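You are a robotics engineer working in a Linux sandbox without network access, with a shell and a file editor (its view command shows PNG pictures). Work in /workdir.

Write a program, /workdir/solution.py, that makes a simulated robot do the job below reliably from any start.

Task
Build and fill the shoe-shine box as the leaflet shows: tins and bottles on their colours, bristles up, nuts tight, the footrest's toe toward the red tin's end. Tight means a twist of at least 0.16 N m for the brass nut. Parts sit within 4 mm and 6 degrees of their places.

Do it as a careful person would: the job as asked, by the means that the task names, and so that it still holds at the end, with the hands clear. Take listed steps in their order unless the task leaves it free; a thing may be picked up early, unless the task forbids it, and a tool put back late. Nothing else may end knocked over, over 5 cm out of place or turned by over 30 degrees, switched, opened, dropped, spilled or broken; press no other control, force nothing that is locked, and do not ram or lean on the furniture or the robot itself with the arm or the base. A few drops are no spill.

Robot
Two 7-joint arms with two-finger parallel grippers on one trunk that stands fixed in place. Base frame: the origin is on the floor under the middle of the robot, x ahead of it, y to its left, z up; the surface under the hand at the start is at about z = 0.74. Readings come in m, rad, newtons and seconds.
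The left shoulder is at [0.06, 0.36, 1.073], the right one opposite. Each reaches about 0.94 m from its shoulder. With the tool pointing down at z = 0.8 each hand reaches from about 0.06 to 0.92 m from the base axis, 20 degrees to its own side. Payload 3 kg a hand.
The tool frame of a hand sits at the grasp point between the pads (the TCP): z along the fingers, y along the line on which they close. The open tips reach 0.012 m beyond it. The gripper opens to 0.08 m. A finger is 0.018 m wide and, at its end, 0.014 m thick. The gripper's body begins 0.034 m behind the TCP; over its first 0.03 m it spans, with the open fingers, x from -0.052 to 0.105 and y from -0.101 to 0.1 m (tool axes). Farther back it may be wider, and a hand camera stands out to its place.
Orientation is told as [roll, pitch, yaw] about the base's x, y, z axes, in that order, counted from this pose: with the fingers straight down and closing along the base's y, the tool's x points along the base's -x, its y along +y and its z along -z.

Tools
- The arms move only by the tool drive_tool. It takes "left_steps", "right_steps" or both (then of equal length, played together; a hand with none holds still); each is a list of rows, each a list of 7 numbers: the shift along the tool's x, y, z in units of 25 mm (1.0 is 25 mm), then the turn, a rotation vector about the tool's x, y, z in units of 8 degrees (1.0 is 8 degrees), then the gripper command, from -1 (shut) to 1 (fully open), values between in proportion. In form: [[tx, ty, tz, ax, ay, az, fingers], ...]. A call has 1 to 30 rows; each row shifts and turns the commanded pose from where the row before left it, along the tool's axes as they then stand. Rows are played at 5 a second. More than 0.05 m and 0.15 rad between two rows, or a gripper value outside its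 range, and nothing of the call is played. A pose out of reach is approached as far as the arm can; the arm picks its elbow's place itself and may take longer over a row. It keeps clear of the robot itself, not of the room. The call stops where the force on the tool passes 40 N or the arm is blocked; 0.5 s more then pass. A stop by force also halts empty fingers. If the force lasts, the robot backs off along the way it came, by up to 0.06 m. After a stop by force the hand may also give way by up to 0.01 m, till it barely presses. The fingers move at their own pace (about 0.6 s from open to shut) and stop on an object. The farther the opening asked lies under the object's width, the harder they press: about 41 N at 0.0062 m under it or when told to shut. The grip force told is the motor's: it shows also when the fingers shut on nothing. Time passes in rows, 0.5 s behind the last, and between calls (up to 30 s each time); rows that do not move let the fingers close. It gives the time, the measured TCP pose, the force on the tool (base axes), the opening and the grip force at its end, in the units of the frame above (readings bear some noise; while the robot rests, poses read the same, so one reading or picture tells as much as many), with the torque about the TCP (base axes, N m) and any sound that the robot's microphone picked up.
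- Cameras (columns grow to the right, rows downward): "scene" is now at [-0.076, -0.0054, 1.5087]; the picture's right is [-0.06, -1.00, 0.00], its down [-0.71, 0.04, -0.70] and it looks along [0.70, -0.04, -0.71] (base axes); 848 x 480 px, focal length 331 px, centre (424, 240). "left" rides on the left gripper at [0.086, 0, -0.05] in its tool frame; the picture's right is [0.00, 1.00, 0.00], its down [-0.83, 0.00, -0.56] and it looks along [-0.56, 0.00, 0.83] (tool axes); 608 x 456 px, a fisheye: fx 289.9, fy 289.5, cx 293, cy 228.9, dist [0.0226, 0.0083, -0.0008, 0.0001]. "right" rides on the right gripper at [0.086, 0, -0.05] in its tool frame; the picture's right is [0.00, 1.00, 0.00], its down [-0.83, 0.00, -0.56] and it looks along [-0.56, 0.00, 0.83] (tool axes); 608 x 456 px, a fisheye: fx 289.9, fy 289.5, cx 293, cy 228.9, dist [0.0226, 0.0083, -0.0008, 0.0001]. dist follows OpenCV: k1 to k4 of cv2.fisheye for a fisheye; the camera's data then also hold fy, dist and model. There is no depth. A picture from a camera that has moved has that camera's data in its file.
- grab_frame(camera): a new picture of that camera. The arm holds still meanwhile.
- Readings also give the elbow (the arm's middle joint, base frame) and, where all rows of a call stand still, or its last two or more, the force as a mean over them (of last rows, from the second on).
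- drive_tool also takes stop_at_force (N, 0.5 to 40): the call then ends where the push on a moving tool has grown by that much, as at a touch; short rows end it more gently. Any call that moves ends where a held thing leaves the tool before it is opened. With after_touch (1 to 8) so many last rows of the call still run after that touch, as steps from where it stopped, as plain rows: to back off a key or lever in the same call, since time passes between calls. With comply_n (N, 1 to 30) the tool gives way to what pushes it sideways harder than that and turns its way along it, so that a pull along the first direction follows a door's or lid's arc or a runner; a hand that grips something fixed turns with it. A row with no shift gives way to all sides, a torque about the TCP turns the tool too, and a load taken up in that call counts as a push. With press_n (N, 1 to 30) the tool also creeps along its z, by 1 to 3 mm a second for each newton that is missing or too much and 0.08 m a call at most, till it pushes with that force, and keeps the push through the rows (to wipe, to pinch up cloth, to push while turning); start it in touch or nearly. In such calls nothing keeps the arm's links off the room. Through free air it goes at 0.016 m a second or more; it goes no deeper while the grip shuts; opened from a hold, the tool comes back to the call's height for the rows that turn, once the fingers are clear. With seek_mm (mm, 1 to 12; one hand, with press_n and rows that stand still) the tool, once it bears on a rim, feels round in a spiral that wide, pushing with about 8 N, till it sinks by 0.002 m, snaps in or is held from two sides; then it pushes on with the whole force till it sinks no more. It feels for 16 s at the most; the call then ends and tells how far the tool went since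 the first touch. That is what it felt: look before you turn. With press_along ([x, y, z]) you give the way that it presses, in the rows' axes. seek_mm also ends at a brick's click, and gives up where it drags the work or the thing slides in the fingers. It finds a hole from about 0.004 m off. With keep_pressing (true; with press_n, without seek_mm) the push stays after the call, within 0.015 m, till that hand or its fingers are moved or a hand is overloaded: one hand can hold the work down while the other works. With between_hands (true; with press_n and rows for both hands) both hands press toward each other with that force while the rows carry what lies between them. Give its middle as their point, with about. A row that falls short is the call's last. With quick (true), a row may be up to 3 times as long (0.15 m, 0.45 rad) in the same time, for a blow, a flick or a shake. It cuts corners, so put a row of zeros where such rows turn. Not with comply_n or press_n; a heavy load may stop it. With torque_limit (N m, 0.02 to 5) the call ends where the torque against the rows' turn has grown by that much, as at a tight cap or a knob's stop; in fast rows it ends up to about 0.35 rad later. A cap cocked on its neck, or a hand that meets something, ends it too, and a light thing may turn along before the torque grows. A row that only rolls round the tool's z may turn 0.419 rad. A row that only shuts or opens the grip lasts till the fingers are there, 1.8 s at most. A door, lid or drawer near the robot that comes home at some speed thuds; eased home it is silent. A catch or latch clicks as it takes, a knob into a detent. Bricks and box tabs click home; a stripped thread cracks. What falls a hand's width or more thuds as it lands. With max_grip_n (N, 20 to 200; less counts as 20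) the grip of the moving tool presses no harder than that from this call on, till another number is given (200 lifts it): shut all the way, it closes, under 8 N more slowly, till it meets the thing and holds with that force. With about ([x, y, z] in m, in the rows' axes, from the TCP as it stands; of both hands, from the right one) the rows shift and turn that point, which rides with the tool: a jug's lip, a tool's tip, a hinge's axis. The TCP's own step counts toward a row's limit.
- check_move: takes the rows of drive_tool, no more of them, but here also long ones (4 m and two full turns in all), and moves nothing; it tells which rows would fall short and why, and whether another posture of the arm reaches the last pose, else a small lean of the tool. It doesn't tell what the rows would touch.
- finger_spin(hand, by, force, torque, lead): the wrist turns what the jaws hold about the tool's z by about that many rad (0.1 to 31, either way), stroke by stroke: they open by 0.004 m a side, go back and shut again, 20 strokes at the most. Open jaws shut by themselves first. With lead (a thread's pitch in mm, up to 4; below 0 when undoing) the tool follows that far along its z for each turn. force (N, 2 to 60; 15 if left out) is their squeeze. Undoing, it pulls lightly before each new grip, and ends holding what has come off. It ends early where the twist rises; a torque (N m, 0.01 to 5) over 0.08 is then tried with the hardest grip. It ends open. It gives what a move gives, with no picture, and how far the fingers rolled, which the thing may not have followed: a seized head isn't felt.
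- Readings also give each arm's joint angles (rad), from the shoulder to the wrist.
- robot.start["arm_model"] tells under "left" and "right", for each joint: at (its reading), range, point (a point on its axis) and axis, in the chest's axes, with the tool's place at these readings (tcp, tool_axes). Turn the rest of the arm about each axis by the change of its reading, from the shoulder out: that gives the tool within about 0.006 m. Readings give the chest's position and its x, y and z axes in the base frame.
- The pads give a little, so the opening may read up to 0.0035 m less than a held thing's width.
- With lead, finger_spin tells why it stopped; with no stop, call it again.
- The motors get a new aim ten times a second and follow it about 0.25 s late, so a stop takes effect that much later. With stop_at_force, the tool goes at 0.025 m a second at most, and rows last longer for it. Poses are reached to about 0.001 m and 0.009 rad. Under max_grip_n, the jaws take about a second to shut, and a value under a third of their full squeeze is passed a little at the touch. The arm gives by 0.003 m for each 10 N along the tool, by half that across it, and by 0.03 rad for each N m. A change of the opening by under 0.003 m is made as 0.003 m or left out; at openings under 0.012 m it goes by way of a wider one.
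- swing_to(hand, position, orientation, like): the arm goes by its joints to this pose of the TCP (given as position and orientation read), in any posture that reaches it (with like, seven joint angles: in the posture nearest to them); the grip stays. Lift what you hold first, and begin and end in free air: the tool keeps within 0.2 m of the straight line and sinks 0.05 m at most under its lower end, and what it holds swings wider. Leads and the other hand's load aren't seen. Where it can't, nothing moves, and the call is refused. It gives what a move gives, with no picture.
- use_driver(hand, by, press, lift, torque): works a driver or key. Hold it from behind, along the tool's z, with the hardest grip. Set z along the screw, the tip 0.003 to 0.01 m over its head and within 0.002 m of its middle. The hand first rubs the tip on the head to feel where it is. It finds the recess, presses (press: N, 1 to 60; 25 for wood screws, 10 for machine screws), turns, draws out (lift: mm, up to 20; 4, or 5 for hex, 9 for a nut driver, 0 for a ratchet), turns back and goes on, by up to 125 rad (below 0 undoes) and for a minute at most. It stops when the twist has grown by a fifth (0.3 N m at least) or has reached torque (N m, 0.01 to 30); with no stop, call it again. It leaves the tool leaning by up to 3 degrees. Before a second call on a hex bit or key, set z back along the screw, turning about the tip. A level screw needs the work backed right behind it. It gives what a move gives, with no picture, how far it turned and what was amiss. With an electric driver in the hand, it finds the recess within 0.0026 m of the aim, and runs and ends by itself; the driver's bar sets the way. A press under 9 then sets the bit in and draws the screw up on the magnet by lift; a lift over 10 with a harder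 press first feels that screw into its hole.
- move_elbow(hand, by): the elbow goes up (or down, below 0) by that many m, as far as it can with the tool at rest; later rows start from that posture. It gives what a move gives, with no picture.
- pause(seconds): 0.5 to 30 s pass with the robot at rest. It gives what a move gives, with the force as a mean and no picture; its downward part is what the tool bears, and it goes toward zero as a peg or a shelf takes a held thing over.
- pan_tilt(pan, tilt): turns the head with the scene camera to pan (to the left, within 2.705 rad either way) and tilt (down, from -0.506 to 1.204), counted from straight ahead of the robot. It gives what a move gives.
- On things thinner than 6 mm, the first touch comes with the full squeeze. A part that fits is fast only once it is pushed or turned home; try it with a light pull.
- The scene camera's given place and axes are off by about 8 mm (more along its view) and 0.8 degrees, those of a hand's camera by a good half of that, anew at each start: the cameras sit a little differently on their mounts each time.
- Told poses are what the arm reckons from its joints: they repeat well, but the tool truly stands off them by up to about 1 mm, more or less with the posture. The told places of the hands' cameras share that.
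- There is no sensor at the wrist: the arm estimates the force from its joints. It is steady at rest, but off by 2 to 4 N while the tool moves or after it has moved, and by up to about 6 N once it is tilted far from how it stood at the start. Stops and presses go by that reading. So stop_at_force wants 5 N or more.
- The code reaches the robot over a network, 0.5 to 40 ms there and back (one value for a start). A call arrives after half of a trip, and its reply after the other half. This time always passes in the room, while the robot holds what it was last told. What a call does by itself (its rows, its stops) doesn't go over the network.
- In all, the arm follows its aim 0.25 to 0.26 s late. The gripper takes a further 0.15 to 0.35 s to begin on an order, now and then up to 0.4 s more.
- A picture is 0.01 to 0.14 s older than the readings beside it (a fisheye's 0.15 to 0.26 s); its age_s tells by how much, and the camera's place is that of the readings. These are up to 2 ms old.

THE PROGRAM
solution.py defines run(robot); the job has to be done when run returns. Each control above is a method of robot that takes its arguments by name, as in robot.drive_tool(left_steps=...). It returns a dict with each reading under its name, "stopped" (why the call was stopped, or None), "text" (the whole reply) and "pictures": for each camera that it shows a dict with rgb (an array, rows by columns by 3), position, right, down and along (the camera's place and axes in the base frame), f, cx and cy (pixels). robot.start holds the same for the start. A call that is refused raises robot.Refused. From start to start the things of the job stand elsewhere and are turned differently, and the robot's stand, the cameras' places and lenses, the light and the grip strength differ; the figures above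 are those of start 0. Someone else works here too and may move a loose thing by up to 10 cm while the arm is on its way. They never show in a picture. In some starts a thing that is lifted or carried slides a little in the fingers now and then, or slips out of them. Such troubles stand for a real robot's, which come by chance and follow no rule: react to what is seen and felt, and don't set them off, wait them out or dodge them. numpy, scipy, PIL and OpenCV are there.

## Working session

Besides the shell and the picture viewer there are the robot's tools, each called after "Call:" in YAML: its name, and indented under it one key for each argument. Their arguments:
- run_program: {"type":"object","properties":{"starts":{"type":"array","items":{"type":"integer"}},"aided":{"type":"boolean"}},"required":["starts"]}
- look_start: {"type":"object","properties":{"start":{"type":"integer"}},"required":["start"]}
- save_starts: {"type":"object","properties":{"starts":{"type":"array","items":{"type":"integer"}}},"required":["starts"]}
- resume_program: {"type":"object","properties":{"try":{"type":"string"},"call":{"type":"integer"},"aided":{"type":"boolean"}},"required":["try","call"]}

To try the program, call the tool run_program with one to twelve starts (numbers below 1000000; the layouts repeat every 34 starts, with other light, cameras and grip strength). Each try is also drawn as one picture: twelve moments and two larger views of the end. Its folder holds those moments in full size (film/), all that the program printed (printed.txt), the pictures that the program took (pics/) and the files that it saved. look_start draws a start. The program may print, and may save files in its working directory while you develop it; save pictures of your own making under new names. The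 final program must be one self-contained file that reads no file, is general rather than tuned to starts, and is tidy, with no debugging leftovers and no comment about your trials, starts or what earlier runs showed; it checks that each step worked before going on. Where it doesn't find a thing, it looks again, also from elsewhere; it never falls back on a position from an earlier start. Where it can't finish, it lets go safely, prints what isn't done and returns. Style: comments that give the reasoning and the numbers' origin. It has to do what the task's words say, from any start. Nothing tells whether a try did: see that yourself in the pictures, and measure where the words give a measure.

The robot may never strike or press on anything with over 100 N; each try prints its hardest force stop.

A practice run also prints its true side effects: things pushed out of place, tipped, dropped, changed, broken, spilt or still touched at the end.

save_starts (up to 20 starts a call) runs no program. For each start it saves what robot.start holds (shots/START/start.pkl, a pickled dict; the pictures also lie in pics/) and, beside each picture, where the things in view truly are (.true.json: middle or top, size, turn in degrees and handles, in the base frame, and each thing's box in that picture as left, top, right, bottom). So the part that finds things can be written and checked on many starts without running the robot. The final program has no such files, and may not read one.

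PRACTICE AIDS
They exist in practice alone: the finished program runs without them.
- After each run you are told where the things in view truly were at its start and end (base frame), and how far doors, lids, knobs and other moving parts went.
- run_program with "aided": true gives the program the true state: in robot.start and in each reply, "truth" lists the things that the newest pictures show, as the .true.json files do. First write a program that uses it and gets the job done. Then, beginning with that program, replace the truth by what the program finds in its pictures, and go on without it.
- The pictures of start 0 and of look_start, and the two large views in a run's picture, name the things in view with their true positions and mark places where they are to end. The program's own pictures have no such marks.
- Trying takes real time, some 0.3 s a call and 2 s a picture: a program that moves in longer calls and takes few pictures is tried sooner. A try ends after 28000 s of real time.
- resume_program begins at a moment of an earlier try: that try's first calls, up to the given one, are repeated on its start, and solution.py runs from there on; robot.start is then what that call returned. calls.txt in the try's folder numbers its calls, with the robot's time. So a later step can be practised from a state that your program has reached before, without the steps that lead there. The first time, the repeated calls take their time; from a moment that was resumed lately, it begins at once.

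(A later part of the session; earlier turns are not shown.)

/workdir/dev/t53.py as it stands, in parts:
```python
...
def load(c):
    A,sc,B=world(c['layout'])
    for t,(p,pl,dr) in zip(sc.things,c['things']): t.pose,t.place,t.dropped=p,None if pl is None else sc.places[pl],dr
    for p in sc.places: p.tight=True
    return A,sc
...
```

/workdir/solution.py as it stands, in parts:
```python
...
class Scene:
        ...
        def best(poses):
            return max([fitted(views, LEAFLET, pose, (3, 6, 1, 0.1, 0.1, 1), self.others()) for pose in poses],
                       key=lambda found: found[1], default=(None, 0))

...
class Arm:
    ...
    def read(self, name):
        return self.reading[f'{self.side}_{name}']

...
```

Call:
run_program:
  starts: [189,190,191,192,193,194,195,196,197,198,199,200]
  aided: false

```text
start 189: the program ran to its end; ended at 1586 s after 658 calls; force stops 0; side effects: none; picture: runs/038_start189/film.png
truly, at the start (base frame, m): side board middle [0.59, 0.31, 0.773], turned -90.0 degrees; end board middle [0.71, 0.265, 0.821], turned -90.0 degrees; side board middle [0.64, 0.31, 0.773], turned -90.0 degrees; end board middle [0.795, 0.365, 0.821], turned -90.0 degrees; pale divider middle [0.54, 0.31, 0.768], turned -90.0 degrees; small black polish tin middle [0.615, -0.205, 0.763], turned -90.0 degrees; small brown polish tin middle [0.612, -0.404, 0.763], turned -152.0 degrees; small red polish tin middle [0.541, -0.245, 0.763], turned -161.0 degrees; white lotion bottle middle [0.752, -0.175, 0.791], turned 164.0 degrees; blue lotion bottle middle [0.79, -0.255, 0.791], turned -90.0 degrees; round dauber middle [0.677, -0.181, 0.781], turned 56.0 degrees; buffing brush middle [0.79,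 -0.365, 0.768], turned -90.0 degrees; bridge board middle [0.545, 0.01, 0.769], turned -90.0 degrees; cast footrest middle [0.705, -0.332, 0.778], turned -90.0 degrees; brass nut middle [0.54, -0.335, 0.763], turned -90.0 degrees; brass nut middle [0.641, -0.331, 0.76], turned 66.0 degrees
truly, at the end (base frame, m): side board middle [0.782, 0.01, 0.788], turned -90.0 degrees; end board middle [0.706, -0.118, 0.836], turned 0.0 degrees; side board middle [0.629, 0.009, 0.788], turned -90.0 degrees; end board middle [0.704, 0.137, 0.836], turned 0.0 degrees; pale divider middle [0.706, 0.009, 0.783], turned -90.0 degrees; small black polish tin middle [0.669, 0.083, 0.778], turned -73.0 degrees; small brown polish tin middle [0.668, 0.01, 0.778], turned -108.0 degrees; small red polish tin middle [0.669, -0.063, 0.778], turned -145.0 degrees; white lotion bottle middle [0.746, 0.098, 0.806], turned 151.0 degrees; blue lotion bottle middle [0.747, 0.052, 0.806], turned -72.0 degrees; round dauber middle [0.746, 0.008, 0.796], turned 53.0 degrees; buffing brush middle [0.742, -0.057, 0.783], turned -90.0 degrees; bridge board middle [0.704, 0.009, 0.884], turned -90.0 degrees; cast footrest middle [0.704, 0.007, 0.902], turned -90.0 degrees; brass nut middle [0.704, 0.137, 0.899], turned -112.0 degrees; brass nut middle [0.706, -0.118, 0.899], turned 139.0 degrees
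Trying again: the nut did not come up with the hand.
The box is built and filled.

start 190: the program ran to its end; ended at 1700 s after 685 calls; force stops 0; side effects: none; picture: runs/038_start190/film.png
truly, at the start (base frame, m): side board middle [0.64, 0.31, 0.773], turned -90.0 degrees; end board middle [0.76, 0.265, 0.821], turned -90.0 degrees; side board middle [0.69, 0.31, 0.773], turned -90.0 degrees; end board middle [0.845, 0.365, 0.821], turned -90.0 degrees; pale divider middle [0.59, 0.31, 0.768], turned -90.0 degrees; small black polish tin middle [0.578, -0.183, 0.763], turned -20.0 degrees; small brown polish tin middle [0.686, -0.281, 0.763], turned 99.0 degrees; small red polish tin middle [0.665, -0.381, 0.763], turned -90.0 degrees; white lotion bottle middle [0.806, -0.166, 0.791], turned -152.0 degrees; blue lotion bottle middle [0.84, -0.255, 0.791], turned -90.0 degrees; round dauber middle [0.939, -0.349, 0.75], turned 93.0 degrees; buffing brush middle [0.832, -0.393, 0.768], turned 53.0 degrees; bridge board middle [0.595, 0.01, 0.769], turned -90.0 degrees; cast footrest middle [0.755, -0.332, 0.778], turned -90.0 degrees; brass nut middle [0.611, -0.273, 0.76], turned -169.0 degrees; brass nut middle [0.588, -0.352, 0.76], turned -148.0 degrees
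truly, at the end (base frame, m): side board middle [0.832, 0.01, 0.788], turned -90.0 degrees; end board middle [0.756, -0.118, 0.836], turned -180.0 degrees; side board middle [0.679, 0.011, 0.788], turned -90.0 degrees; end board middle [0.755, 0.138, 0.836], turned 0.0 degrees; pale divider middle [0.756, 0.01, 0.783], turned -90.0 degrees; small black polish tin middle [0.719, 0.082, 0.778], turned 0.0 degrees; small brown polish tin middle [0.72, 0.011, 0.778], turned 152.0 degrees; small red polish tin middle [0.719, -0.062, 0.778], turned -61.0 degrees; white lotion bottle middle [0.797, 0.098, 0.806], turned 177.0 degrees; blue lotion bottle middle [0.796, 0.052, 0.806], turned -127.0 degrees; round dauber middle [0.796, 0.008, 0.796], turned 125.0 degrees; buffing brush middle [0.793, -0.057, 0.783], turned 90.0 degrees; bridge board middle [0.756, 0.009, 0.884], turned -89.0 degrees; cast footrest middle [0.756, 0.007, 0.902], turned -90.0 degrees; brass nut middle [0.756, -0.118, 0.899], turned 120.0 degrees; brass nut middle [0.755, 0.138, 0.899], turned -23.0 degrees
The box is built and filled.

start 191: the program ran to its end; ended at 1761 s after 724 calls; force stops 0; side effects: none; picture: runs/038_start191/film.png
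truly, at the start (base frame, m): side board middle [0.54, 0.31, 0.773], turned -90.0 degrees; end board middle [0.66, 0.265, 0.821], turned -90.0 degrees; side board middle [0.59, 0.31, 0.773], turned -90.0 degrees; end board middle [0.745, 0.365, 0.821], turned -90.0 degrees; pale divider middle [0.49, 0.31, 0.768], turned -90.0 degrees; small black polish tin middle [0.784, -0.213, 0.763], turned -11.0 degrees; small brown polish tin middle [0.565, -0.293, 0.763], turned -90.0 degrees; small red polish tin middle [0.579, -0.417, 0.763], turned 148.0 degrees; white lotion bottle middle [0.834, -0.342, 0.754], turned 90.0 degrees; blue lotion bottle middle [0.504, -0.22, 0.791], turned 119.0 degrees; round dauber middle [0.465, -0.266, 0.781], turned 178.0 degrees; buffing brush middle [0.742, -0.42, 0.768], turned 117.0 degrees; bridge board middle [0.495, 0.01, 0.769], turned -90.0 degrees; cast footrest middle [0.655, -0.332, 0.778], turned -90.0 degrees; brass nut middle [0.703, -0.215, 0.76], turned -30.0 degrees; brass nut middle [0.49, -0.39, 0.763], turned -90.0 degrees
truly, at the end (base frame, m): side board middle [0.731, 0.009, 0.788], turned -90.0 degrees; end board middle [0.655, -0.118, 0.836], turned -180.0 degrees; side board middle [0.58, 0.011, 0.788], turned -90.0 degrees; end board middle [0.655, 0.137, 0.836], turned 0.0 degrees; pale divider middle [0.656, 0.01, 0.783], turned -90.0 degrees; small black polish tin middle [0.619, 0.084, 0.778], turned 81.0 degrees; small brown polish tin middle [0.617, 0.01, 0.778], turned -23.0 degrees; small red polish tin middle [0.618, -0.062, 0.778], turned 176.0 degrees; white lotion bottle middle [0.695, 0.097, 0.806], turned -159.0 degrees; blue lotion bottle middle [0.696, 0.051, 0.806], turned 146.0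 degrees; round dauber middle [0.696, 0.009, 0.796], turned -178.0 degrees; buffing brush middle [0.692, -0.056, 0.783], turned 90.0 degrees; bridge board middle [0.655, 0.01, 0.884], turned -90.0 degrees; cast footrest middle [0.655, 0.009, 0.902], turned -90.0 degrees; brass nut middle [0.655, -0.118, 0.899], turned -4.0 degrees; brass nut middle [0.655, 0.137, 0.899], turned -28.0 degrees
Trying again: the right arm was stopped: stopped in row 8 (right hand): the held thing left the tool; the commanded pose is now the measured one.
Trying again: the left arm was stopped: stopped in row 7 (left hand): the held thing left the tool; the commanded pose is now the measured one.
The box is built and filled.

start 192: the program ran to its end; ended at 1689 s after 700 calls; force stops 0; side effects: none; picture: runs/038_start192/film.png
truly, at the start (base frame, m): side board middle [0.64, 0.31, 0.773], turned -90.0 degrees; end board middle [0.76, 0.265, 0.821], turned -90.0 degrees; side board middle [0.69, 0.31, 0.773], turned -90.0 degrees; end board middle [0.845, 0.365, 0.821], turned -90.0 degrees; pale divider middle [0.59, 0.31, 0.768], turned -90.0 degrees; small black polish tin middle [0.867, -0.315, 0.763], turned 173.0 degrees; small brown polish tin middle [0.846, -0.396, 0.763], turned 50.0 degrees; small red polish tin middle [0.588, -0.26, 0.763], turned -100.0 degrees; white lotion bottle middle [0.772, -0.482, 0.754], turned 178.0 degrees; blue lotion bottle middle [0.821, -0.236, 0.791], turned 137.0 degrees; round dauber middle [0.709, -0.185, 0.781], turned -1.0 degrees; buffing brush middle [0.661, -0.44, 0.766], turned -153.0 degrees; bridge board middle [0.595, 0.01, 0.769], turned -90.0 degrees; cast footrest middle [0.755, -0.331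, 0.778], turned -90.0 degrees; brass nut middle [0.667, -0.223, 0.76], turned 145.0 degrees; brass nut middle [0.667, -0.354, 0.76], turned 13.0 degrees
truly, at the end (base frame, m): side board middle [0.83, 0.01, 0.788], turned -90.0 degrees; end board middle [0.755, -0.118, 0.836], turned -180.0 degrees; side board middle [0.679, 0.009, 0.788], turned -90.0 degrees; end board middle [0.754, 0.138, 0.836], turned 0.0 degrees; pale divider middle [0.754, 0.009, 0.783], turned -90.0 degrees; small black polish tin middle [0.718, 0.083, 0.778], turned -167.0 degrees; small brown polish tin middle [0.719, 0.01, 0.778], turned 76.0 degrees; small red polish tin middle [0.719, -0.063, 0.778], turned -83.0 degrees; white lotion bottle middle [0.795, 0.099, 0.806], turned -111.0 degrees; blue lotion bottle middle [0.795, 0.052, 0.806], turned 103.0 degrees; round dauber middle [0.795, 0.01, 0.796], turned -30.0 degrees; buffing brush middle [0.792, -0.056, 0.783], turned -90.0 degrees; bridge board middle [0.754, 0.01, 0.884], turned -90.0 degrees; cast footrest middle [0.754, 0.008, 0.902], turned -90.0 degrees; brass nut middle [0.755, -0.118, 0.899], turned 64.0 degrees; brass nut middle [0.754, 0.138, 0.899], turned 5.0 degrees
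Trying again: the left arm was stopped: stopped in row 4 (left hand): the held thing left the tool; the commanded pose is now the measured one.
The box is built and filled.

start 193: the program ran to its end; ended at 1607 s after 653 calls; force stops 0; side effects: none; picture: runs/038_start193/film.png
truly, at the start (base frame, m): side board middle [0.59, 0.26, 0.773], turned -90.0 degrees; end board middle [0.71, 0.215, 0.821], turned -90.0 degrees; side board middle [0.64, 0.26, 0.773], turned -90.0 degrees; end board middle [0.795, 0.315, 0.821], turned -90.0 degrees; pale divider middle [0.54, 0.26, 0.768], turned -90.0 degrees; small black polish tin middle [0.547, -0.225, 0.763], turned -83.0 degrees; small brown polish tin middle [0.615, -0.343, 0.763], turned -90.0 degrees; small red polish tin middle [0.627, -0.421, 0.763], turned 43.0 degrees; white lotion bottle middle [0.761, -0.217, 0.791], turned -111.0 degrees; blue lotion bottle middle [0.784, -0.345, 0.791], turned -178.0 degrees; round dauber middle [0.687, -0.529, 0.75], turned 178.0 degrees; buffing brush middle [0.79, -0.415, 0.768], turned -90.0 degrees; bridge board middle [0.545, -0.04, 0.769], turned -90.0 degrees; cast footrest middle [0.705, -0.382, 0.778], turned -90.0 degrees; brass nut middle [0.538, -0.285, 0.76], turned -28.0 degrees; brass nut middle [0.55, -0.374, 0.761], turned 19.0 degrees
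truly, at the end (base frame, m): side board middle [0.781, -0.04, 0.788], turned -90.0 degrees; end board middle [0.704, -0.167, 0.836], turned 180.0 degrees; side board middle [0.629, -0.041, 0.788], turned -90.0 degrees; end board middle [0.705, 0.088, 0.836], turned 0.0 degrees; pale divider middle [0.705, -0.039, 0.783], turned -90.0 degrees; small black polish tin middle [0.669, 0.033, 0.778], turned -57.0 degrees; small brown polish tin middle [0.668, -0.039, 0.778], turned -54.0 degrees; small red polish tin middle [0.668, -0.112, 0.778], turned 73.0 degrees; white lotion bottle middle [0.746, 0.048, 0.806], turned -107.0 degrees; blue lotion bottle middle [0.745, 0.003, 0.806], turned 159.0 degrees; round dauber middle [0.745, -0.04, 0.796], turned -41.0 degrees; buffing brush middle [0.742, -0.105, 0.783], turned -90.0 degrees; bridge board middle [0.704, -0.039, 0.884], turned -90.0 degrees; cast footrest middle [0.704, -0.041, 0.902], turned -90.0 degrees; brass nut middle [0.705, 0.088, 0.899], turned -36.0 degrees; brass nut middle [0.704, -0.167, 0.899], turned -46.0 degrees
The box is built and filled.

start 194: the program ran to its end; ended at 1500 s after 609 calls; force stops 0; side effects: none; picture: runs/038_start194/film.png
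truly, at the start (base frame, m): side board middle [0.54, 0.21, 0.773], turned -90.0 degrees; end board middle [0.66, 0.165, 0.821], turned -90.0 degrees; side board middle [0.59, 0.21, 0.773], turned -90.0 degrees; end board middle [0.745, 0.265, 0.821], turned -90.0 degrees; pale divider middle [0.49, 0.21, 0.768], turned -90.0 degrees; small black polish tin middle [0.44, -0.333, 0.76], turned -93.0 degrees; small brown polish tin middle [0.565, -0.393, 0.763], turned -90.0 degrees; small red polish tin middle [0.554, -0.527, 0.763], turned 175.0 degrees; white lotion bottle middle [0.564, -0.275, 0.791], turned 16.0 degrees; blue lotion bottle middle [0.729, -0.39, 0.791], turned 101.0 degrees; round dauber middle [0.66, -0.295, 0.781], turned -90.0 degrees; buffing brush middle [0.746, -0.509, 0.768], turned -43.0 degrees; bridge board middle [0.495, -0.09, 0.769], turned -90.0 degrees; cast footrest middle [0.655, -0.431, 0.778], turned -90.0 degrees; brass nut middle [0.504, -0.347, 0.76], turned -173.0 degrees; brass nut middle [0.515, -0.46, 0.76], turned -36.0 degrees
truly, at the end (base frame, m): side board middle [0.73, -0.09, 0.788], turned -90.0 degrees; end board middle [0.655, -0.217, 0.836], turned -180.0 degrees; side board middle [0.579, -0.089, 0.788], turned -90.0 degrees; end board middle [0.655, 0.038, 0.836], turned 0.0 degrees; pale divider middle [0.655, -0.09, 0.783], turned -90.0 degrees; small black polish tin middle [0.619, -0.017, 0.778], turned 12.0 degrees; small brown polish tin middle [0.618, -0.089, 0.778], turned -60.0 degrees; small red polish tin middle [0.618, -0.163, 0.778], turned -119.0 degrees; white lotion bottle middle [0.696, -0.001, 0.806], turned 29.0 degrees; blue lotion bottle middle [0.696, -0.047, 0.806], turned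 134.0 degrees; round dauber middle [0.696, -0.091, 0.796], turned -127.0 degrees; buffing brush middle [0.692, -0.155, 0.783], turned 90.0 degrees; bridge board middle [0.655, -0.089, 0.884], turned -90.0 degrees; cast footrest middle [0.655, -0.091, 0.902], turned -90.0 degrees; brass nut middle [0.655, 0.038, 0.899], turned 143.0 degrees; brass nut middle [0.655, -0.217, 0.899], turned -38.0 degrees
The box is built and filled.

start 195: the program ran to its end; ended at 1883 s after 790 calls; force stops 0; side effects: none; picture: runs/038_start195/film.png
truly, at the start (base frame, m): side board middle [0.54, 0.31, 0.773], turned -90.0 degrees; end board middle [0.66, 0.265, 0.821], turned -90.0 degrees; side board middle [0.59, 0.31, 0.773], turned -90.0 degrees; end board middle [0.745, 0.365, 0.821], turned -90.0 degrees; pale divider middle [0.49, 0.31, 0.768], turned -90.0 degrees; small black polish tin middle [0.46, -0.253, 0.763], turned 70.0 degrees; small brown polish tin middle [0.556, -0.312, 0.763], turned 7.0 degrees; small red polish tin middle [0.569, -0.426, 0.763], turned 162.0 degrees; white lotion bottle middle [0.735, -0.478, 0.754], turned -1.0 degrees; blue lotion bottle middle [0.575, -0.222, 0.791], turned 38.0 degrees; round dauber middle [0.441, -0.437, 0.769], turned 166.0 degrees; buffing brush middle [0.74, -0.365, 0.768], turned -90.0 degrees; bridge board middle [0.495, 0.01, 0.769], turned -90.0 degrees; cast footrest middle [0.655, -0.332, 0.778], turned -90.0 degrees; brass nut middle [0.49, -0.335, 0.763], turned -90.0 degrees; brass nut middle [0.741, -0.213, 0.76], turned 83.0 degrees
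truly, at the end (base frame, m): side board middle [0.732, 0.01, 0.788], turned -90.0 degrees; end board middle [0.657, -0.118, 0.836], turned -180.0 degrees; side board middle [0.58, 0.011, 0.788], turned -90.0 degrees; end board middle [0.656, 0.137, 0.836], turned 0.0 degrees; pale divider middle [0.656, 0.009, 0.783], turned -90.0 degrees; small black polish tin middle [0.62, 0.084, 0.778], turned 99.0 degrees; small brown polish tin middle [0.62, 0.01, 0.778], turned 33.0 degrees; small red polish tin middle [0.62, -0.063, 0.778], turned -161.0 degrees; white lotion bottle middle [0.697, 0.098, 0.806], turned -95.0 degrees; blue lotion bottle middle [0.697, 0.053, 0.806], turned 59.0 degrees; round dauber middle [0.697, 0.009, 0.796], turned -90.0 degrees; buffing brush middle [0.694, -0.057, 0.783], turned -90.0 degrees; bridge board middle [0.656, 0.01, 0.884], turned -90.0 degrees; cast footrest middle [0.657, 0.008, 0.902], turned -90.0 degrees; brass nut middle [0.656, 0.137, 0.899], turned 61.0 degrees; brass nut middle [0.657, -0.118, 0.899], turned 14.0 degrees
Trying again: the right arm was stopped: stopped in row 5 (right hand): the held thing left the tool; the commanded pose is now the measured one.
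Trying again: the right arm was stopped: stopped in row 12 (right hand): the held thing left the tool; the commanded pose is now the measured one.
The box is built and filled.

start 196: the program ran to its end; ended at 1600 s after 658 calls; force stops 0; side effects: none; picture: runs/038_start196/film.png
truly, at the start (base frame, m): side board middle [0.64, 0.26, 0.773], turned -90.0 degrees; end board middle [0.76, 0.215, 0.821], turned -90.0 degrees; side board middle [0.69, 0.26, 0.773], turned -90.0 degrees; end board middle [0.845, 0.315, 0.821], turned -90.0 degrees; pale divider middle [0.59, 0.26, 0.768], turned -90.0 degrees; small black polish tin middle [0.665, -0.255, 0.763], turned -90.0 degrees; small brown polish tin middle [0.632, -0.338, 0.763], turned -53.0 degrees; small red polish tin middle [0.836, -0.388, 0.763], turned 152.0 degrees; white lotion bottle middle [0.887, -0.264, 0.791], turned 36.0 degrees; blue lotion bottle middle [0.84, -0.305, 0.791], turned -90.0 degrees; round dauber middle [0.777, -0.238, 0.781], turned 81.0 degrees; buffing brush middle [0.838, -0.454, 0.768], turned -177.0 degrees; bridge board middle [0.595, -0.04, 0.769], turned -90.0 degrees; cast footrest middle [0.755, -0.381, 0.778], turned -90.0 degrees; brass nut middle [0.588, -0.427, 0.762], turned 43.0 degrees; brass nut middle [0.587, -0.27, 0.76], turned -152.0 degrees
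truly, at the end (base frame, m): side board middle [0.831, -0.039, 0.788], turned -90.0 degrees; end board middle [0.756, -0.168, 0.836], turned -180.0 degrees; side board middle [0.68, -0.04, 0.788], turned -90.0 degrees; end board middle [0.755, 0.088, 0.836], turned 0.0 degrees; pale divider middle [0.755, -0.04, 0.783], turned -90.0 degrees; small black polish tin middle [0.719, 0.033, 0.778], turned -69.0 degrees; small brown polish tin middle [0.719, -0.039, 0.778], turned -26.0 degrees; small red polish tin middle [0.718, -0.113, 0.778], turned 96.0 degrees; white lotion bottle middle [0.796, 0.049, 0.806], turned 83.0 degrees; blue lotion bottle middle [0.797, 0.002, 0.806], turned -124.0 degrees; round dauber middle [0.796, -0.041, 0.796], turned 126.0 degrees; buffing brush middle [0.792, -0.105, 0.783], turned -90.0 degrees; bridge board middle [0.755, -0.039, 0.884], turned -89.0 degrees; cast footrest middle [0.755, -0.041, 0.902], turned -89.0 degrees; brass nut middle [0.755, 0.088, 0.899], turned -49.0 degrees; brass nut middle [0.756, -0.168, 0.899], turned 164.0 degrees
The box is built and filled.

start 197: the program ran to its end; ended at 1987 s after 837 calls; force stops 0; side effects: none; picture: runs/038_start197/film.png
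truly, at the start (base frame, m): side board middle [0.64, 0.21, 0.773], turned -90.0 degrees; end board middle [0.76, 0.165, 0.821], turned -90.0 degrees; side board middle [0.69, 0.21, 0.773], turned -90.0 degrees; end board middle [0.845, 0.265, 0.821], turned -90.0 degrees; pale divider middle [0.59, 0.21, 0.768], turned -90.0 degrees; small black polish tin middle [0.542, -0.346, 0.76], turned -87.0 degrees; small brown polish tin middle [0.665, -0.393, 0.763], turned -90.0 degrees; small red polish tin middle [0.674, -0.514, 0.763], turned -127.0 degrees; white lotion bottle middle [0.938, -0.362, 0.754], turned -91.0 degrees; blue lotion bottle middle [0.827, -0.391, 0.791], turned 144.0 degrees; round dauber middle [0.559, -0.447, 0.781], turned -8.0 degrees; buffing brush middle [0.84, -0.465, 0.768], turned -90.0 degrees; bridge board middle [0.595, -0.09, 0.769], turned -90.0 degrees; cast footrest middle [0.755, -0.432, 0.778], turned -90.0 degrees; brass nut middle [0.613, -0.331, 0.76], turned -64.0 degrees; brass nut middle [0.8, -0.311, 0.76], turned -165.0 degrees
truly, at the end (base frame, m): side board middle [0.831, -0.091, 0.788], turned -90.0 degrees; end board middle [0.756, -0.218, 0.836], turned 0.0 degrees; side board middle [0.679, -0.091, 0.788], turned -90.0 degrees; end board middle [0.756, 0.038, 0.836], turned 0.0 degrees; pale divider middle [0.756, -0.09, 0.783], turned -90.0 degrees; small black polish tin middle [0.718, -0.017, 0.778], turned 95.0 degrees; small brown polish tin middle [0.718, -0.089, 0.778], turned -72.0 degrees; small red polish tin middle [0.718, -0.162, 0.778], turned -86.0 degrees; white lotion bottle middle [0.796, -0.001, 0.806], turned -15.0 degrees; blue lotion bottle middle [0.796, -0.049, 0.806], turned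 164.0 degrees; round dauber middle [0.796, -0.091, 0.796], turned -43.0 degrees; buffing brush middle [0.792, -0.155, 0.783], turned -90.0 degrees; bridge board middle [0.756, -0.09, 0.884], turned -90.0 degrees; cast footrest middle [0.757, -0.092, 0.902], turned -90.0 degrees; brass nut middle [0.756, 0.038, 0.899], turned -84.0 degrees; brass nut middle [0.756, -0.218, 0.899], turned -146.0 degrees
Trying again: the right arm was stopped: stopped in row 15 (right hand): the held thing left the tool; the commanded pose is now the measured one.
The box is built and filled.

start 198: the program ran to its end; ended at 1697 s after 699 calls; force stops 0; side effects: none; picture: runs/038_start198/film.png
truly, at the start (base frame, m): side board middle [0.64, 0.21, 0.773], turned -90.0 degrees; end board middle [0.76, 0.165, 0.821], turned -90.0 degrees; side board middle [0.69, 0.21, 0.773], turned -90.0 degrees; end board middle [0.845, 0.265, 0.821], turned -90.0 degrees; pale divider middle [0.59, 0.21, 0.768], turned -90.0 degrees; small black polish tin middle [0.541, -0.426, 0.76], turned 174.0 degrees; small brown polish tin middle [0.665, -0.393, 0.763], turned -90.0 degrees; small red polish tin middle [0.663, -0.515, 0.763], turned 86.0 degrees; white lotion bottle middle [0.885, -0.483, 0.791], turned -120.0 degrees; blue lotion bottle middle [0.821, -0.391, 0.791], turned 179.0 degrees; round dauber middle [0.768, -0.309, 0.781], turned 8.0 degrees; buffing brush middle [0.84, -0.465, 0.768], turned -90.0 degrees; bridge board middle [0.595, -0.09, 0.769], turned -90.0 degrees; cast footrest middle [0.755, -0.432, 0.778], turned -90.0 degrees; brass nut middle [0.586, -0.364, 0.76], turned 1.0 degrees; brass nut middle [0.703, -0.322, 0.76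], turned 122.0 degrees
truly, at the end (base frame, m): side board middle [0.831, -0.091, 0.788], turned -90.0 degrees; end board middle [0.755, -0.217, 0.836], turned 0.0 degrees; side board middle [0.679, -0.091, 0.788], turned -90.0 degrees; end board middle [0.755, 0.038, 0.836], turned -1.0 degrees; pale divider middle [0.755, -0.09, 0.783], turned -90.0 degrees; small black polish tin middle [0.718, -0.017, 0.778], turned -20.0 degrees; small brown polish tin middle [0.719, -0.089, 0.778], turned -75.0 degrees; small red polish tin middle [0.718, -0.163, 0.778], turned 132.0 degrees; white lotion bottle middle [0.797, -0.002, 0.806], turned -58.0 degrees; blue lotion bottle middle [0.796, -0.048, 0.806], turned 147.0 degrees; round dauber middle [0.796, -0.09, 0.796], turned -18.0 degrees; buffing brush middle [0.792, -0.156, 0.783], turned -90.0 degrees; bridge board middle [0.755, -0.09, 0.884], turned -90.0 degrees; cast footrest middle [0.755, -0.091, 0.902], turned -90.0 degrees; brass nut middle [0.755, 0.038, 0.899], turned 112.0 degrees; brass nut middle [0.755, -0.217, 0.899], turned 52.0 degrees
The box is built and filled.

start 199: the program ran to its end; ended at 1661 s after 709 calls; force stops 0; side effects: none; picture: runs/038_start199/film.png
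truly, at the start (base frame, m): side board middle [0.54, 0.31, 0.773], turned -90.0 degrees; end board middle [0.66, 0.265, 0.821], turned -90.0 degrees; side board middle [0.59, 0.31, 0.773], turned -90.0 degrees; end board middle [0.745, 0.365, 0.821], turned -90.0 degrees; pale divider middle [0.49, 0.31, 0.768], turned -90.0 degrees; small black polish tin middle [0.565, -0.205, 0.763], turned -90.0 degrees; small brown polish tin middle [0.565, -0.293, 0.763], turned -90.0 degrees; small red polish tin middle [0.552, -0.382, 0.763], turned 82.0 degrees; white lotion bottle middle [0.74, -0.195, 0.791], turned -90.0 degrees; blue lotion bottle middle [0.493, -0.212, 0.791], turned 56.0 degrees; round dauber middle [0.78, -0.22, 0.781], turned -70.0 degrees; buffing brush middle [0.738, -0.385, 0.768], turned -17.0 degrees; bridge board middle [0.495, 0.01, 0.769], turned -90.0 degrees; cast footrest middle [0.622, -0.386, 0.769], turned -83.0 degrees; brass nut middle [0.49, -0.335, 0.763], turned -90.0 degrees; brass nut middle [0.652, -0.259, 0.76], turned -6.0 degrees
truly, at the end (base frame, m): side board middle [0.728, 0.005, 0.788], turned -91.0 degrees; end board middle [0.652, -0.121, 0.836], turned 179.0 degrees; side board middle [0.576, 0.006, 0.788], turned -90.0 degrees; end board middle [0.654, 0.134, 0.836], turned 0.0 degrees; pale divider middle [0.652, 0.007, 0.783], turned -90.0 degrees; small black polish tin middle [0.618, 0.08, 0.778], turned -18.0 degrees; small brown polish tin middle [0.617, 0.007, 0.778], turned -104.0 degrees; small red polish tin middle [0.616, -0.065, 0.778], turned 122.0 degrees; white lotion bottle middle [0.694, 0.094, 0.806], turned -90.0 degrees; blue lotion bottle middle [0.694, 0.047, 0.806], turned 69.0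 degrees; round dauber middle [0.693, 0.005, 0.796], turned 4.0 degrees; buffing brush middle [0.688, -0.062, 0.783], turned 90.0 degrees; bridge board middle [0.653, 0.007, 0.884], turned -90.0 degrees; cast footrest middle [0.653, 0.005, 0.902], turned -90.0 degrees; brass nut middle [0.654, 0.134, 0.899], turned -17.0 degrees; brass nut middle [0.652, -0.121, 0.899], turned 52.0 degrees
The box is built and filled.

start 200: the program ran to its end; ended at 1672 s after 699 calls; force stops 0; side effects: none; picture: runs/038_start200/film.png
truly, at the start (base frame, m): side board middle [0.54, 0.26, 0.773], turned -90.0 degrees; end board middle [0.66, 0.215, 0.821], turned -90.0 degrees; side board middle [0.59, 0.26, 0.773], turned -90.0 degrees; end board middle [0.745, 0.315, 0.821], turned -90.0 degrees; pale divider middle [0.49, 0.26, 0.768], turned -90.0 degrees; small black polish tin middle [0.51, -0.232, 0.763], turned -57.0 degrees; small brown polish tin middle [0.565, -0.343, 0.763], turned -90.0 degrees; small red polish tin middle [0.565, -0.431, 0.763], turned -90.0 degrees; white lotion bottle middle [0.632, -0.53, 0.754], turned 180.0 degrees; blue lotion bottle middle [0.746, -0.352, 0.791], turned 6.0 degrees; round dauber middle [0.847, -0.267, 0.75], turned 118.0 degrees; buffing brush middle [0.739, -0.456, 0.768], turned 142.0 degrees; bridge board middle [0.495, -0.04, 0.769], turned -90.0 degrees; cast footrest middle [0.655, -0.381, 0.778], turned -90.0 degrees; brass nut middle [0.5, -0.349, 0.76], turned 156.0 degrees; brass nut middle [0.499, -0.302, 0.76], turned 107.0 degrees
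truly, at the end (base frame, m): side board middle [0.731, -0.041, 0.788], turned -90.0 degrees; end board middle [0.654, -0.167, 0.836], turned 180.0 degrees; side board middle [0.579, -0.04, 0.788], turned -90.0 degrees; end board middle [0.655, 0.088, 0.836], turned 0.0 degrees; pale divider middle [0.655, -0.04, 0.783], turned -90.0 degrees; small black polish tin middle [0.619, 0.032, 0.778], turned -36.0 degrees; small brown polish tin middle [0.618, -0.04, 0.778], turned -68.0 degrees; small red polish tin middle [0.618, -0.112, 0.778], turned -65.0 degrees; white lotion bottle middle [0.696, 0.049, 0.806], turned 37.0 degrees; blue lotion bottle middle [0.697, 0.003, 0.806], turned 36.0 degrees; round dauber middle [0.695, -0.041, 0.796], turned 55.0 degrees; buffing brush middle [0.692, -0.106, 0.783], turned -90.0 degrees; bridge board middle [0.654, -0.04, 0.884], turned -90.0 degrees; cast footrest middle [0.654, -0.042, 0.902], turned -91.0 degrees; brass nut middle [0.655, 0.088, 0.899], turned 128.0 degrees; brass nut middle [0.654, -0.167, 0.899], turned 63.0 degrees
The box is built and filled.
```

```bash
cd /workdir; cp solution.py dev/final_b.py; ls runs | grep 038; ls runs/038_start189 runs/038_start189/film | head -40; for d in runs/038_start*; do echo $d $(tail -1 $d/printed.txt); done; grep -c "" runs/038_start189/calls.txt; grep -n finger_spin runs/038_start189/calls.txt | cut -c1-260
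```

```text
038_start189
038_start190
038_start191
038_start192
038_start193
038_start194
038_start195
038_start196
038_start197
038_start198
038_start199
038_start200
runs/038_start189:
calls.txt
film
film.png
pics
printed.txt
solution.py

runs/038_start189/film:
00_0s.png
01_35s.png
02_117s.png
03_167s.png
04_239s.png
05_341s.png
06_483s.png
07_672s.png
08_980s.png
09_1178s.png
10_1418s.png
11_1586s.png
runs/038_start189 The box is built and filled.
runs/038_start190 The box is built and filled.
runs/038_start191 The box is built and filled.
runs/038_start192 The box is built and filled.
runs/038_start193 The box is built and filled.
runs/038_start194 The box is built and filled.
runs/038_start195 The box is built and filled.
runs/038_start196 The box is built and filled.
runs/038_start197 The box is built and filled.
runs/038_start198 The box is built and filled.
runs/038_start199 The box is built and filled.
runs/038_start200 The box is built and filled.
658
469:469 979.8 s finger_spin
476:476 1057.6 s finger_spin
487:487 1100.2 s finger_spin
493:493 1118.1 s finger_spin
581:581 1341.9 s finger_spin
587:587 1417.5 s finger_spin
592:592 1445.9 s finger_spin
597:597 1464.5 s finger_spin
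606:606 1487.1 s finger_spin
```

View /workdir/runs/038_start199/film.png

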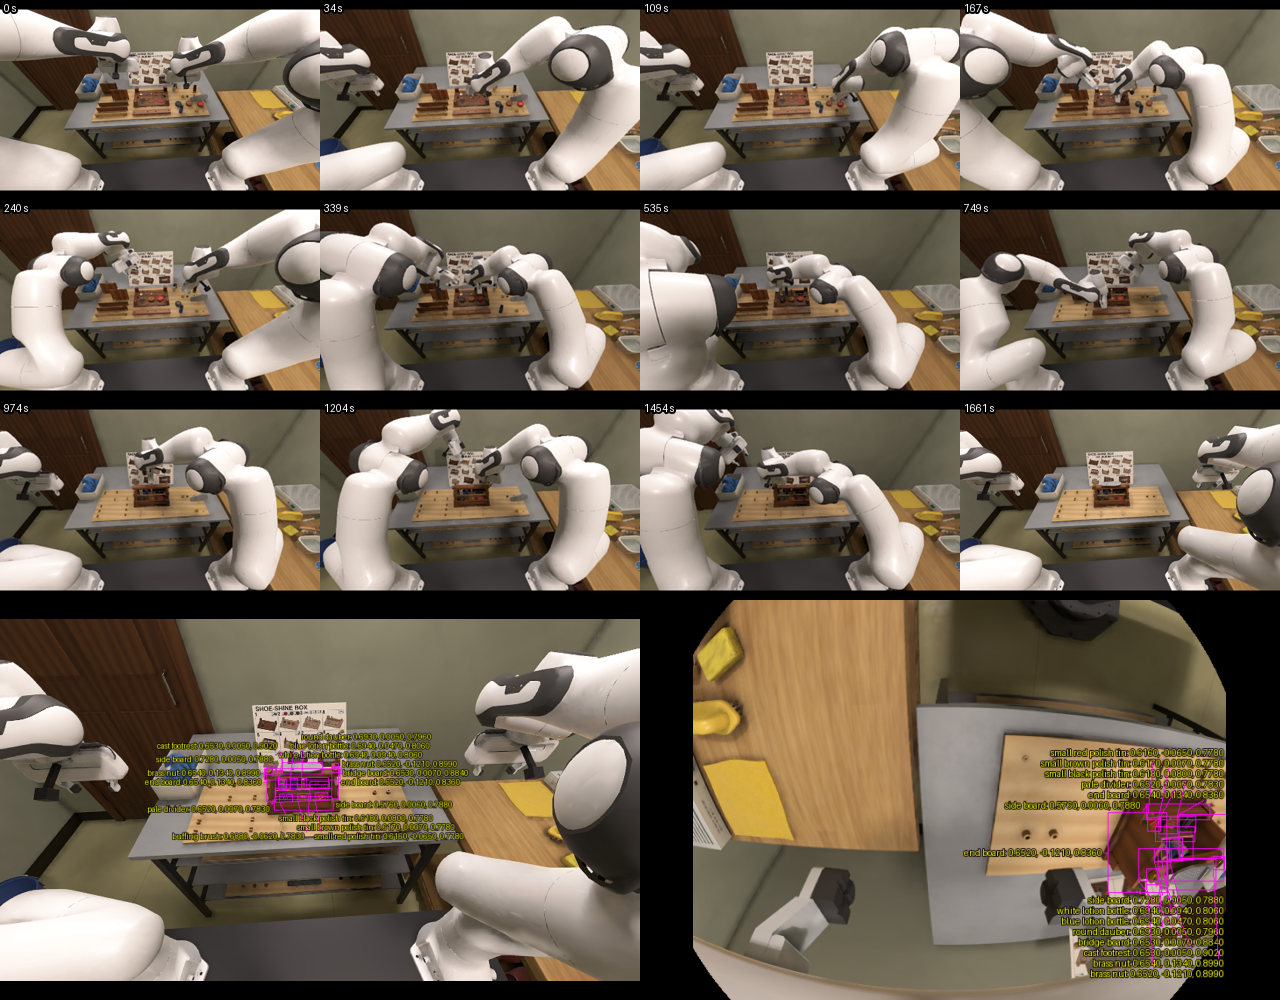

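```bash
cd /workdir; ls runs/038_start199/pics | tail -12; ls runs/038_start199/pics | wc -l; cat $(ls runs/038_start199/pics/*.json | tail -1) | head -c 900
```

```text
746_left.json
746_left.png
752_right.json
752_right.png
754_left.json
754_left.png
758_right.json
758_right.png
761_right.json
761_right.png
764_right.json
764_right.png
272
{"position": [0.7199, -0.2095, 1.0269], "right": [-0.965, -0.0667, 0.2536], "down": [0.1881, 0.4977, 0.8467], "along": [-0.1827, 0.8648, -0.4678], "f": 289.9, "cx": 293.0, "cy": 228.9, "fy": 289.5, "dist": [0.0226, 0.0083, -0.0008, 0.0001], "model": "fisheye", "age_s": 0.238}
```

```bash
cd /workdir; cat > /tmp/ends.py <<'E'
import glob,json,numpy as np,cv2,sys
run=sys.argv[1]
centres={189:(.705,.01),190:(.755,.01),191:(.655,.01),192:(.755,.01),193:(.705,-.04),194:(.655,-.09),195:(.656,.01),196:(.755,-.04),197:(.755,-.09),198:(.755,-.09),199:(.653,.007),200:(.655,-.04)}
def crop(png,pt,half,size=320):
    c=json.load(open(png[:-4]+'.json')); im=cv2.imread(png)
    pos=np.array(c['position']); R=np.array([c['right'],c['down'],c['along']])
    a=pt-pos; d=np.linalg.norm(a); a/=d
    # virtual upright camera; picture's right = robot's -y as far as possible
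    r=np.array([0,-1.,0]); r-=a*(r@a); r/=np.linalg.norm(r); dn=np.cross(a,r)
    u=np.linspace(-half,half,size)/d
    rays=a+u[None,:,None]*r+u[:,None,None]*dn
    q=rays@R.T; rr=np.hypot(q[...,0],q[...,1]); th=np.arctan2(rr,q[...,2]); k=c['dist']
    td=th*(1+k[0]*th**2+k[1]*th**4+k[2]*th**6+k[3]*th**8)
    x=c['cx']+c['f']*td*q[...,0]/rr; y=c['cy']+c['fy']*td*q[...,1]/rr
    return cv2.remap(im,x.astype('f4'),y.astype('f4'),cv2.INTER_CUBIC),a
tiles=[]
for s,(x,y) in centres.items():
    ps=sorted(glob.glob(f'runs/{run}_start{s}/pics/*.png'),key=lambda p:int(p.split('/')[-1].split('_')[0]))[-3:]
    pt=np.array([x,y,.86])
    cs=[crop(p,pt,.17) for p in ps]
    im,a=min(cs,key=lambda c:abs(c[1][1])-0.3*c[1][0])
    cv2.putText(im,str(s),(5,20),0,.7,(0,255,255),2); tiles.append(im)
cv2.imwrite('/tmp/ends.png',np.vstack([np.hstack(tiles[i:i+4]) for i in range(0,12,4)]))
E
python /tmp/ends.py 038
```

```text
(no output)
```

View /tmp/ends.png

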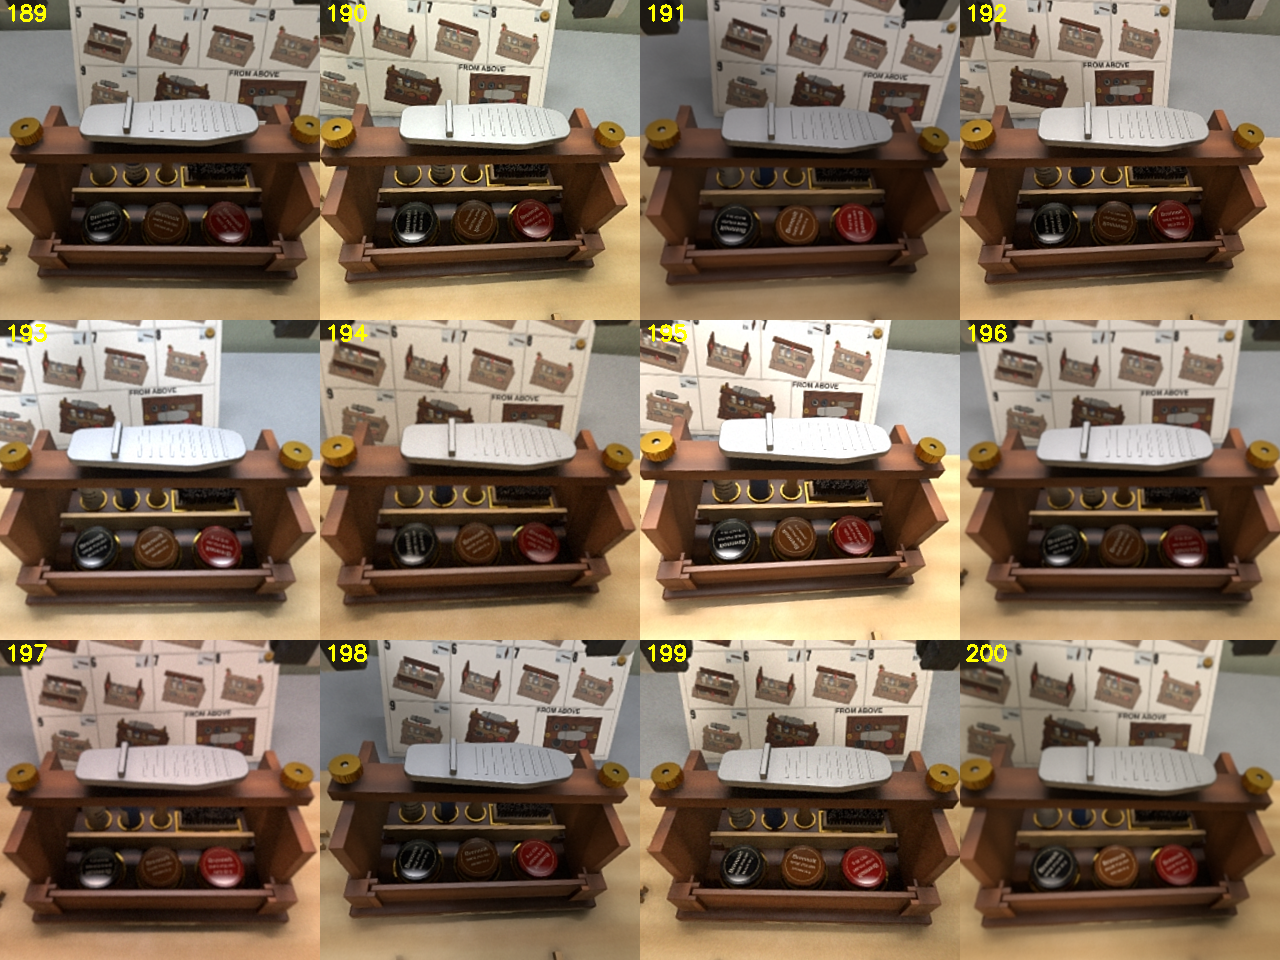

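```bash
cd /workdir; cat > /tmp/br.py <<'E'
exec(open('/tmp/ends.py').read().split('tiles=[]')[0])
tiles=[]
for s,(x,y) in centres.items():
    ps=sorted(glob.glob(f'runs/{run}_start{s}/pics/*.png'),key=lambda p:int(p.split('/')[-1].split('_')[0]))
    ps=[p for p in ps if 'scene' not in p]
    n=len(ps); pt=np.array([x+.04,y+.005,.80]); best=None
    for p in ps[int(.5*n):int(.68*n)]:
        c=json.load(open(p[:-4]+'.json')); a=pt-np.array(c['position']); d=np.linalg.norm(a); a/=d
        if a@c['along']<.85 or d>.33: continue
        sc=a[0]-abs(a[1])-d
        if best is None or sc>best[0]: best=(sc,p)
    im,a=crop(best[1],pt,.125)
    cv2.putText(im,str(s),(5,20),0,.7,(0,255,255),2); tiles.append(im)
cv2.imwrite('/tmp/br.png',np.vstack([np.hstack(tiles[i:i+4]) for i in range(0,12,4)]))
E
python /tmp/br.py 038; for d in runs/038_start*; do cmp $d/solution.py solution.py; done; echo compared
```

```text
compared
```

View /tmp/br.png

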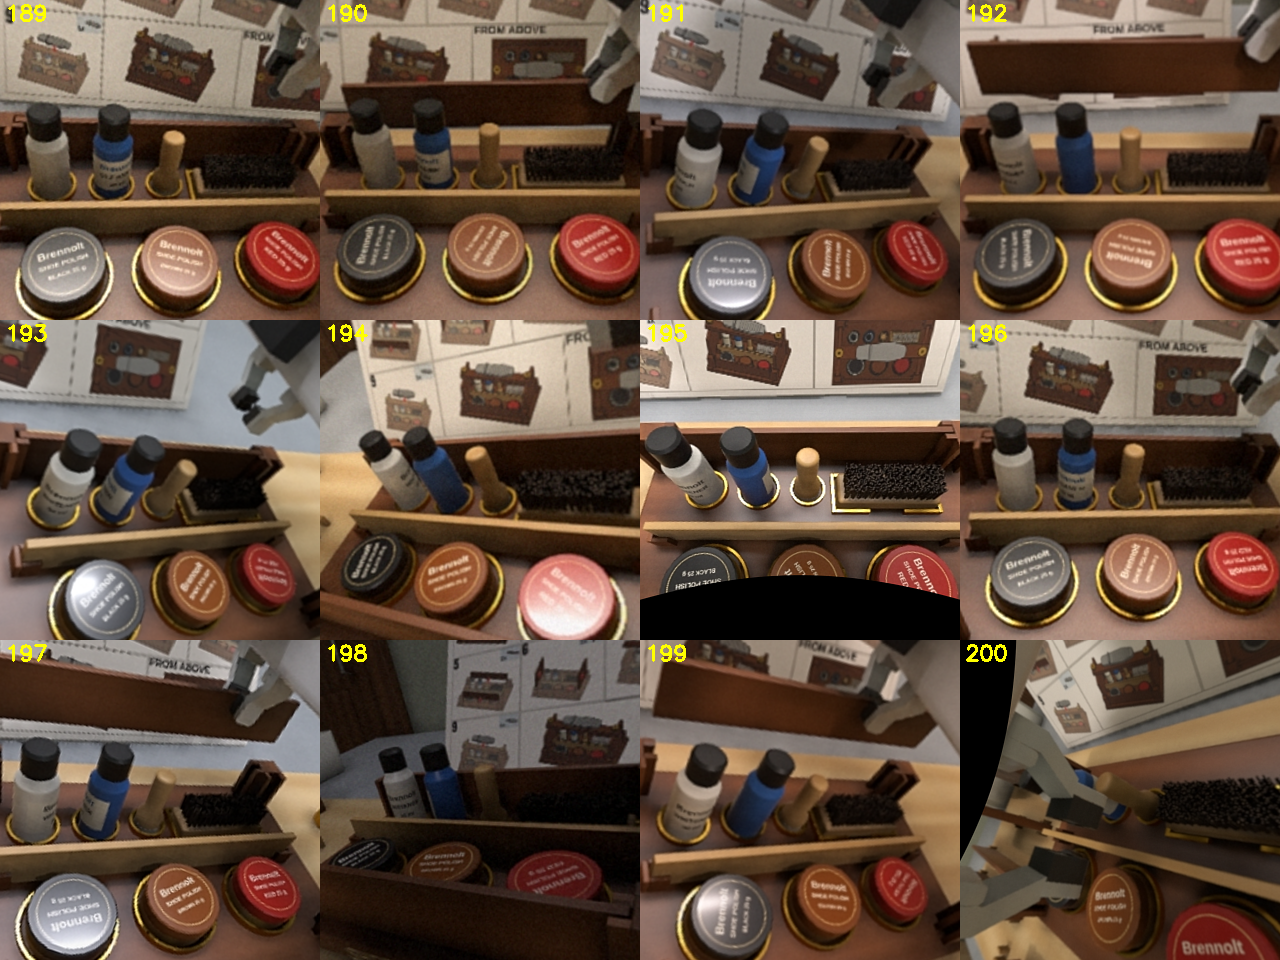

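```bash
cd /workdir; cat > /tmp/lf.py <<'E'
exec(open('/tmp/ends.py').read().split('tiles=[]')[0])
c_=[]
for s,(x,y) in centres.items():
    pt=np.array([x+.235,y+.03,.93])
    for p in glob.glob(f'runs/{run}_start{s}/pics/*.png'):
        if 'scene' in p: continue
        c=json.load(open(p[:-4]+'.json')); a=pt-np.array(c['position']); d=np.linalg.norm(a); a/=d
        if a@c['along']>.8 and a[0]>.75: c_.append((d,s,p,pt))
c_.sort(key=lambda t:t[0]); seen=set(); tiles=[]
for d,s,p,pt in c_:
    if s in seen: continue
    seen.add(s); print(d,p); tiles.append(crop(p,pt,.15,640)[0])
    if len(tiles)==4: break
cv2.imwrite('/tmp/lf.png',np.vstack([np.hstack(tiles[:2]),np.hstack(tiles[2:])]))
E
python /tmp/lf.py 038
```

```text
0.28185121961772674 runs/038_start195/pics/458_right.png
0.31717733210303667 runs/038_start198/pics/270_right.png
0.3182325721858151 runs/038_start197/pics/257_right.png
0.3185482381053143 runs/038_start196/pics/225_right.png
```

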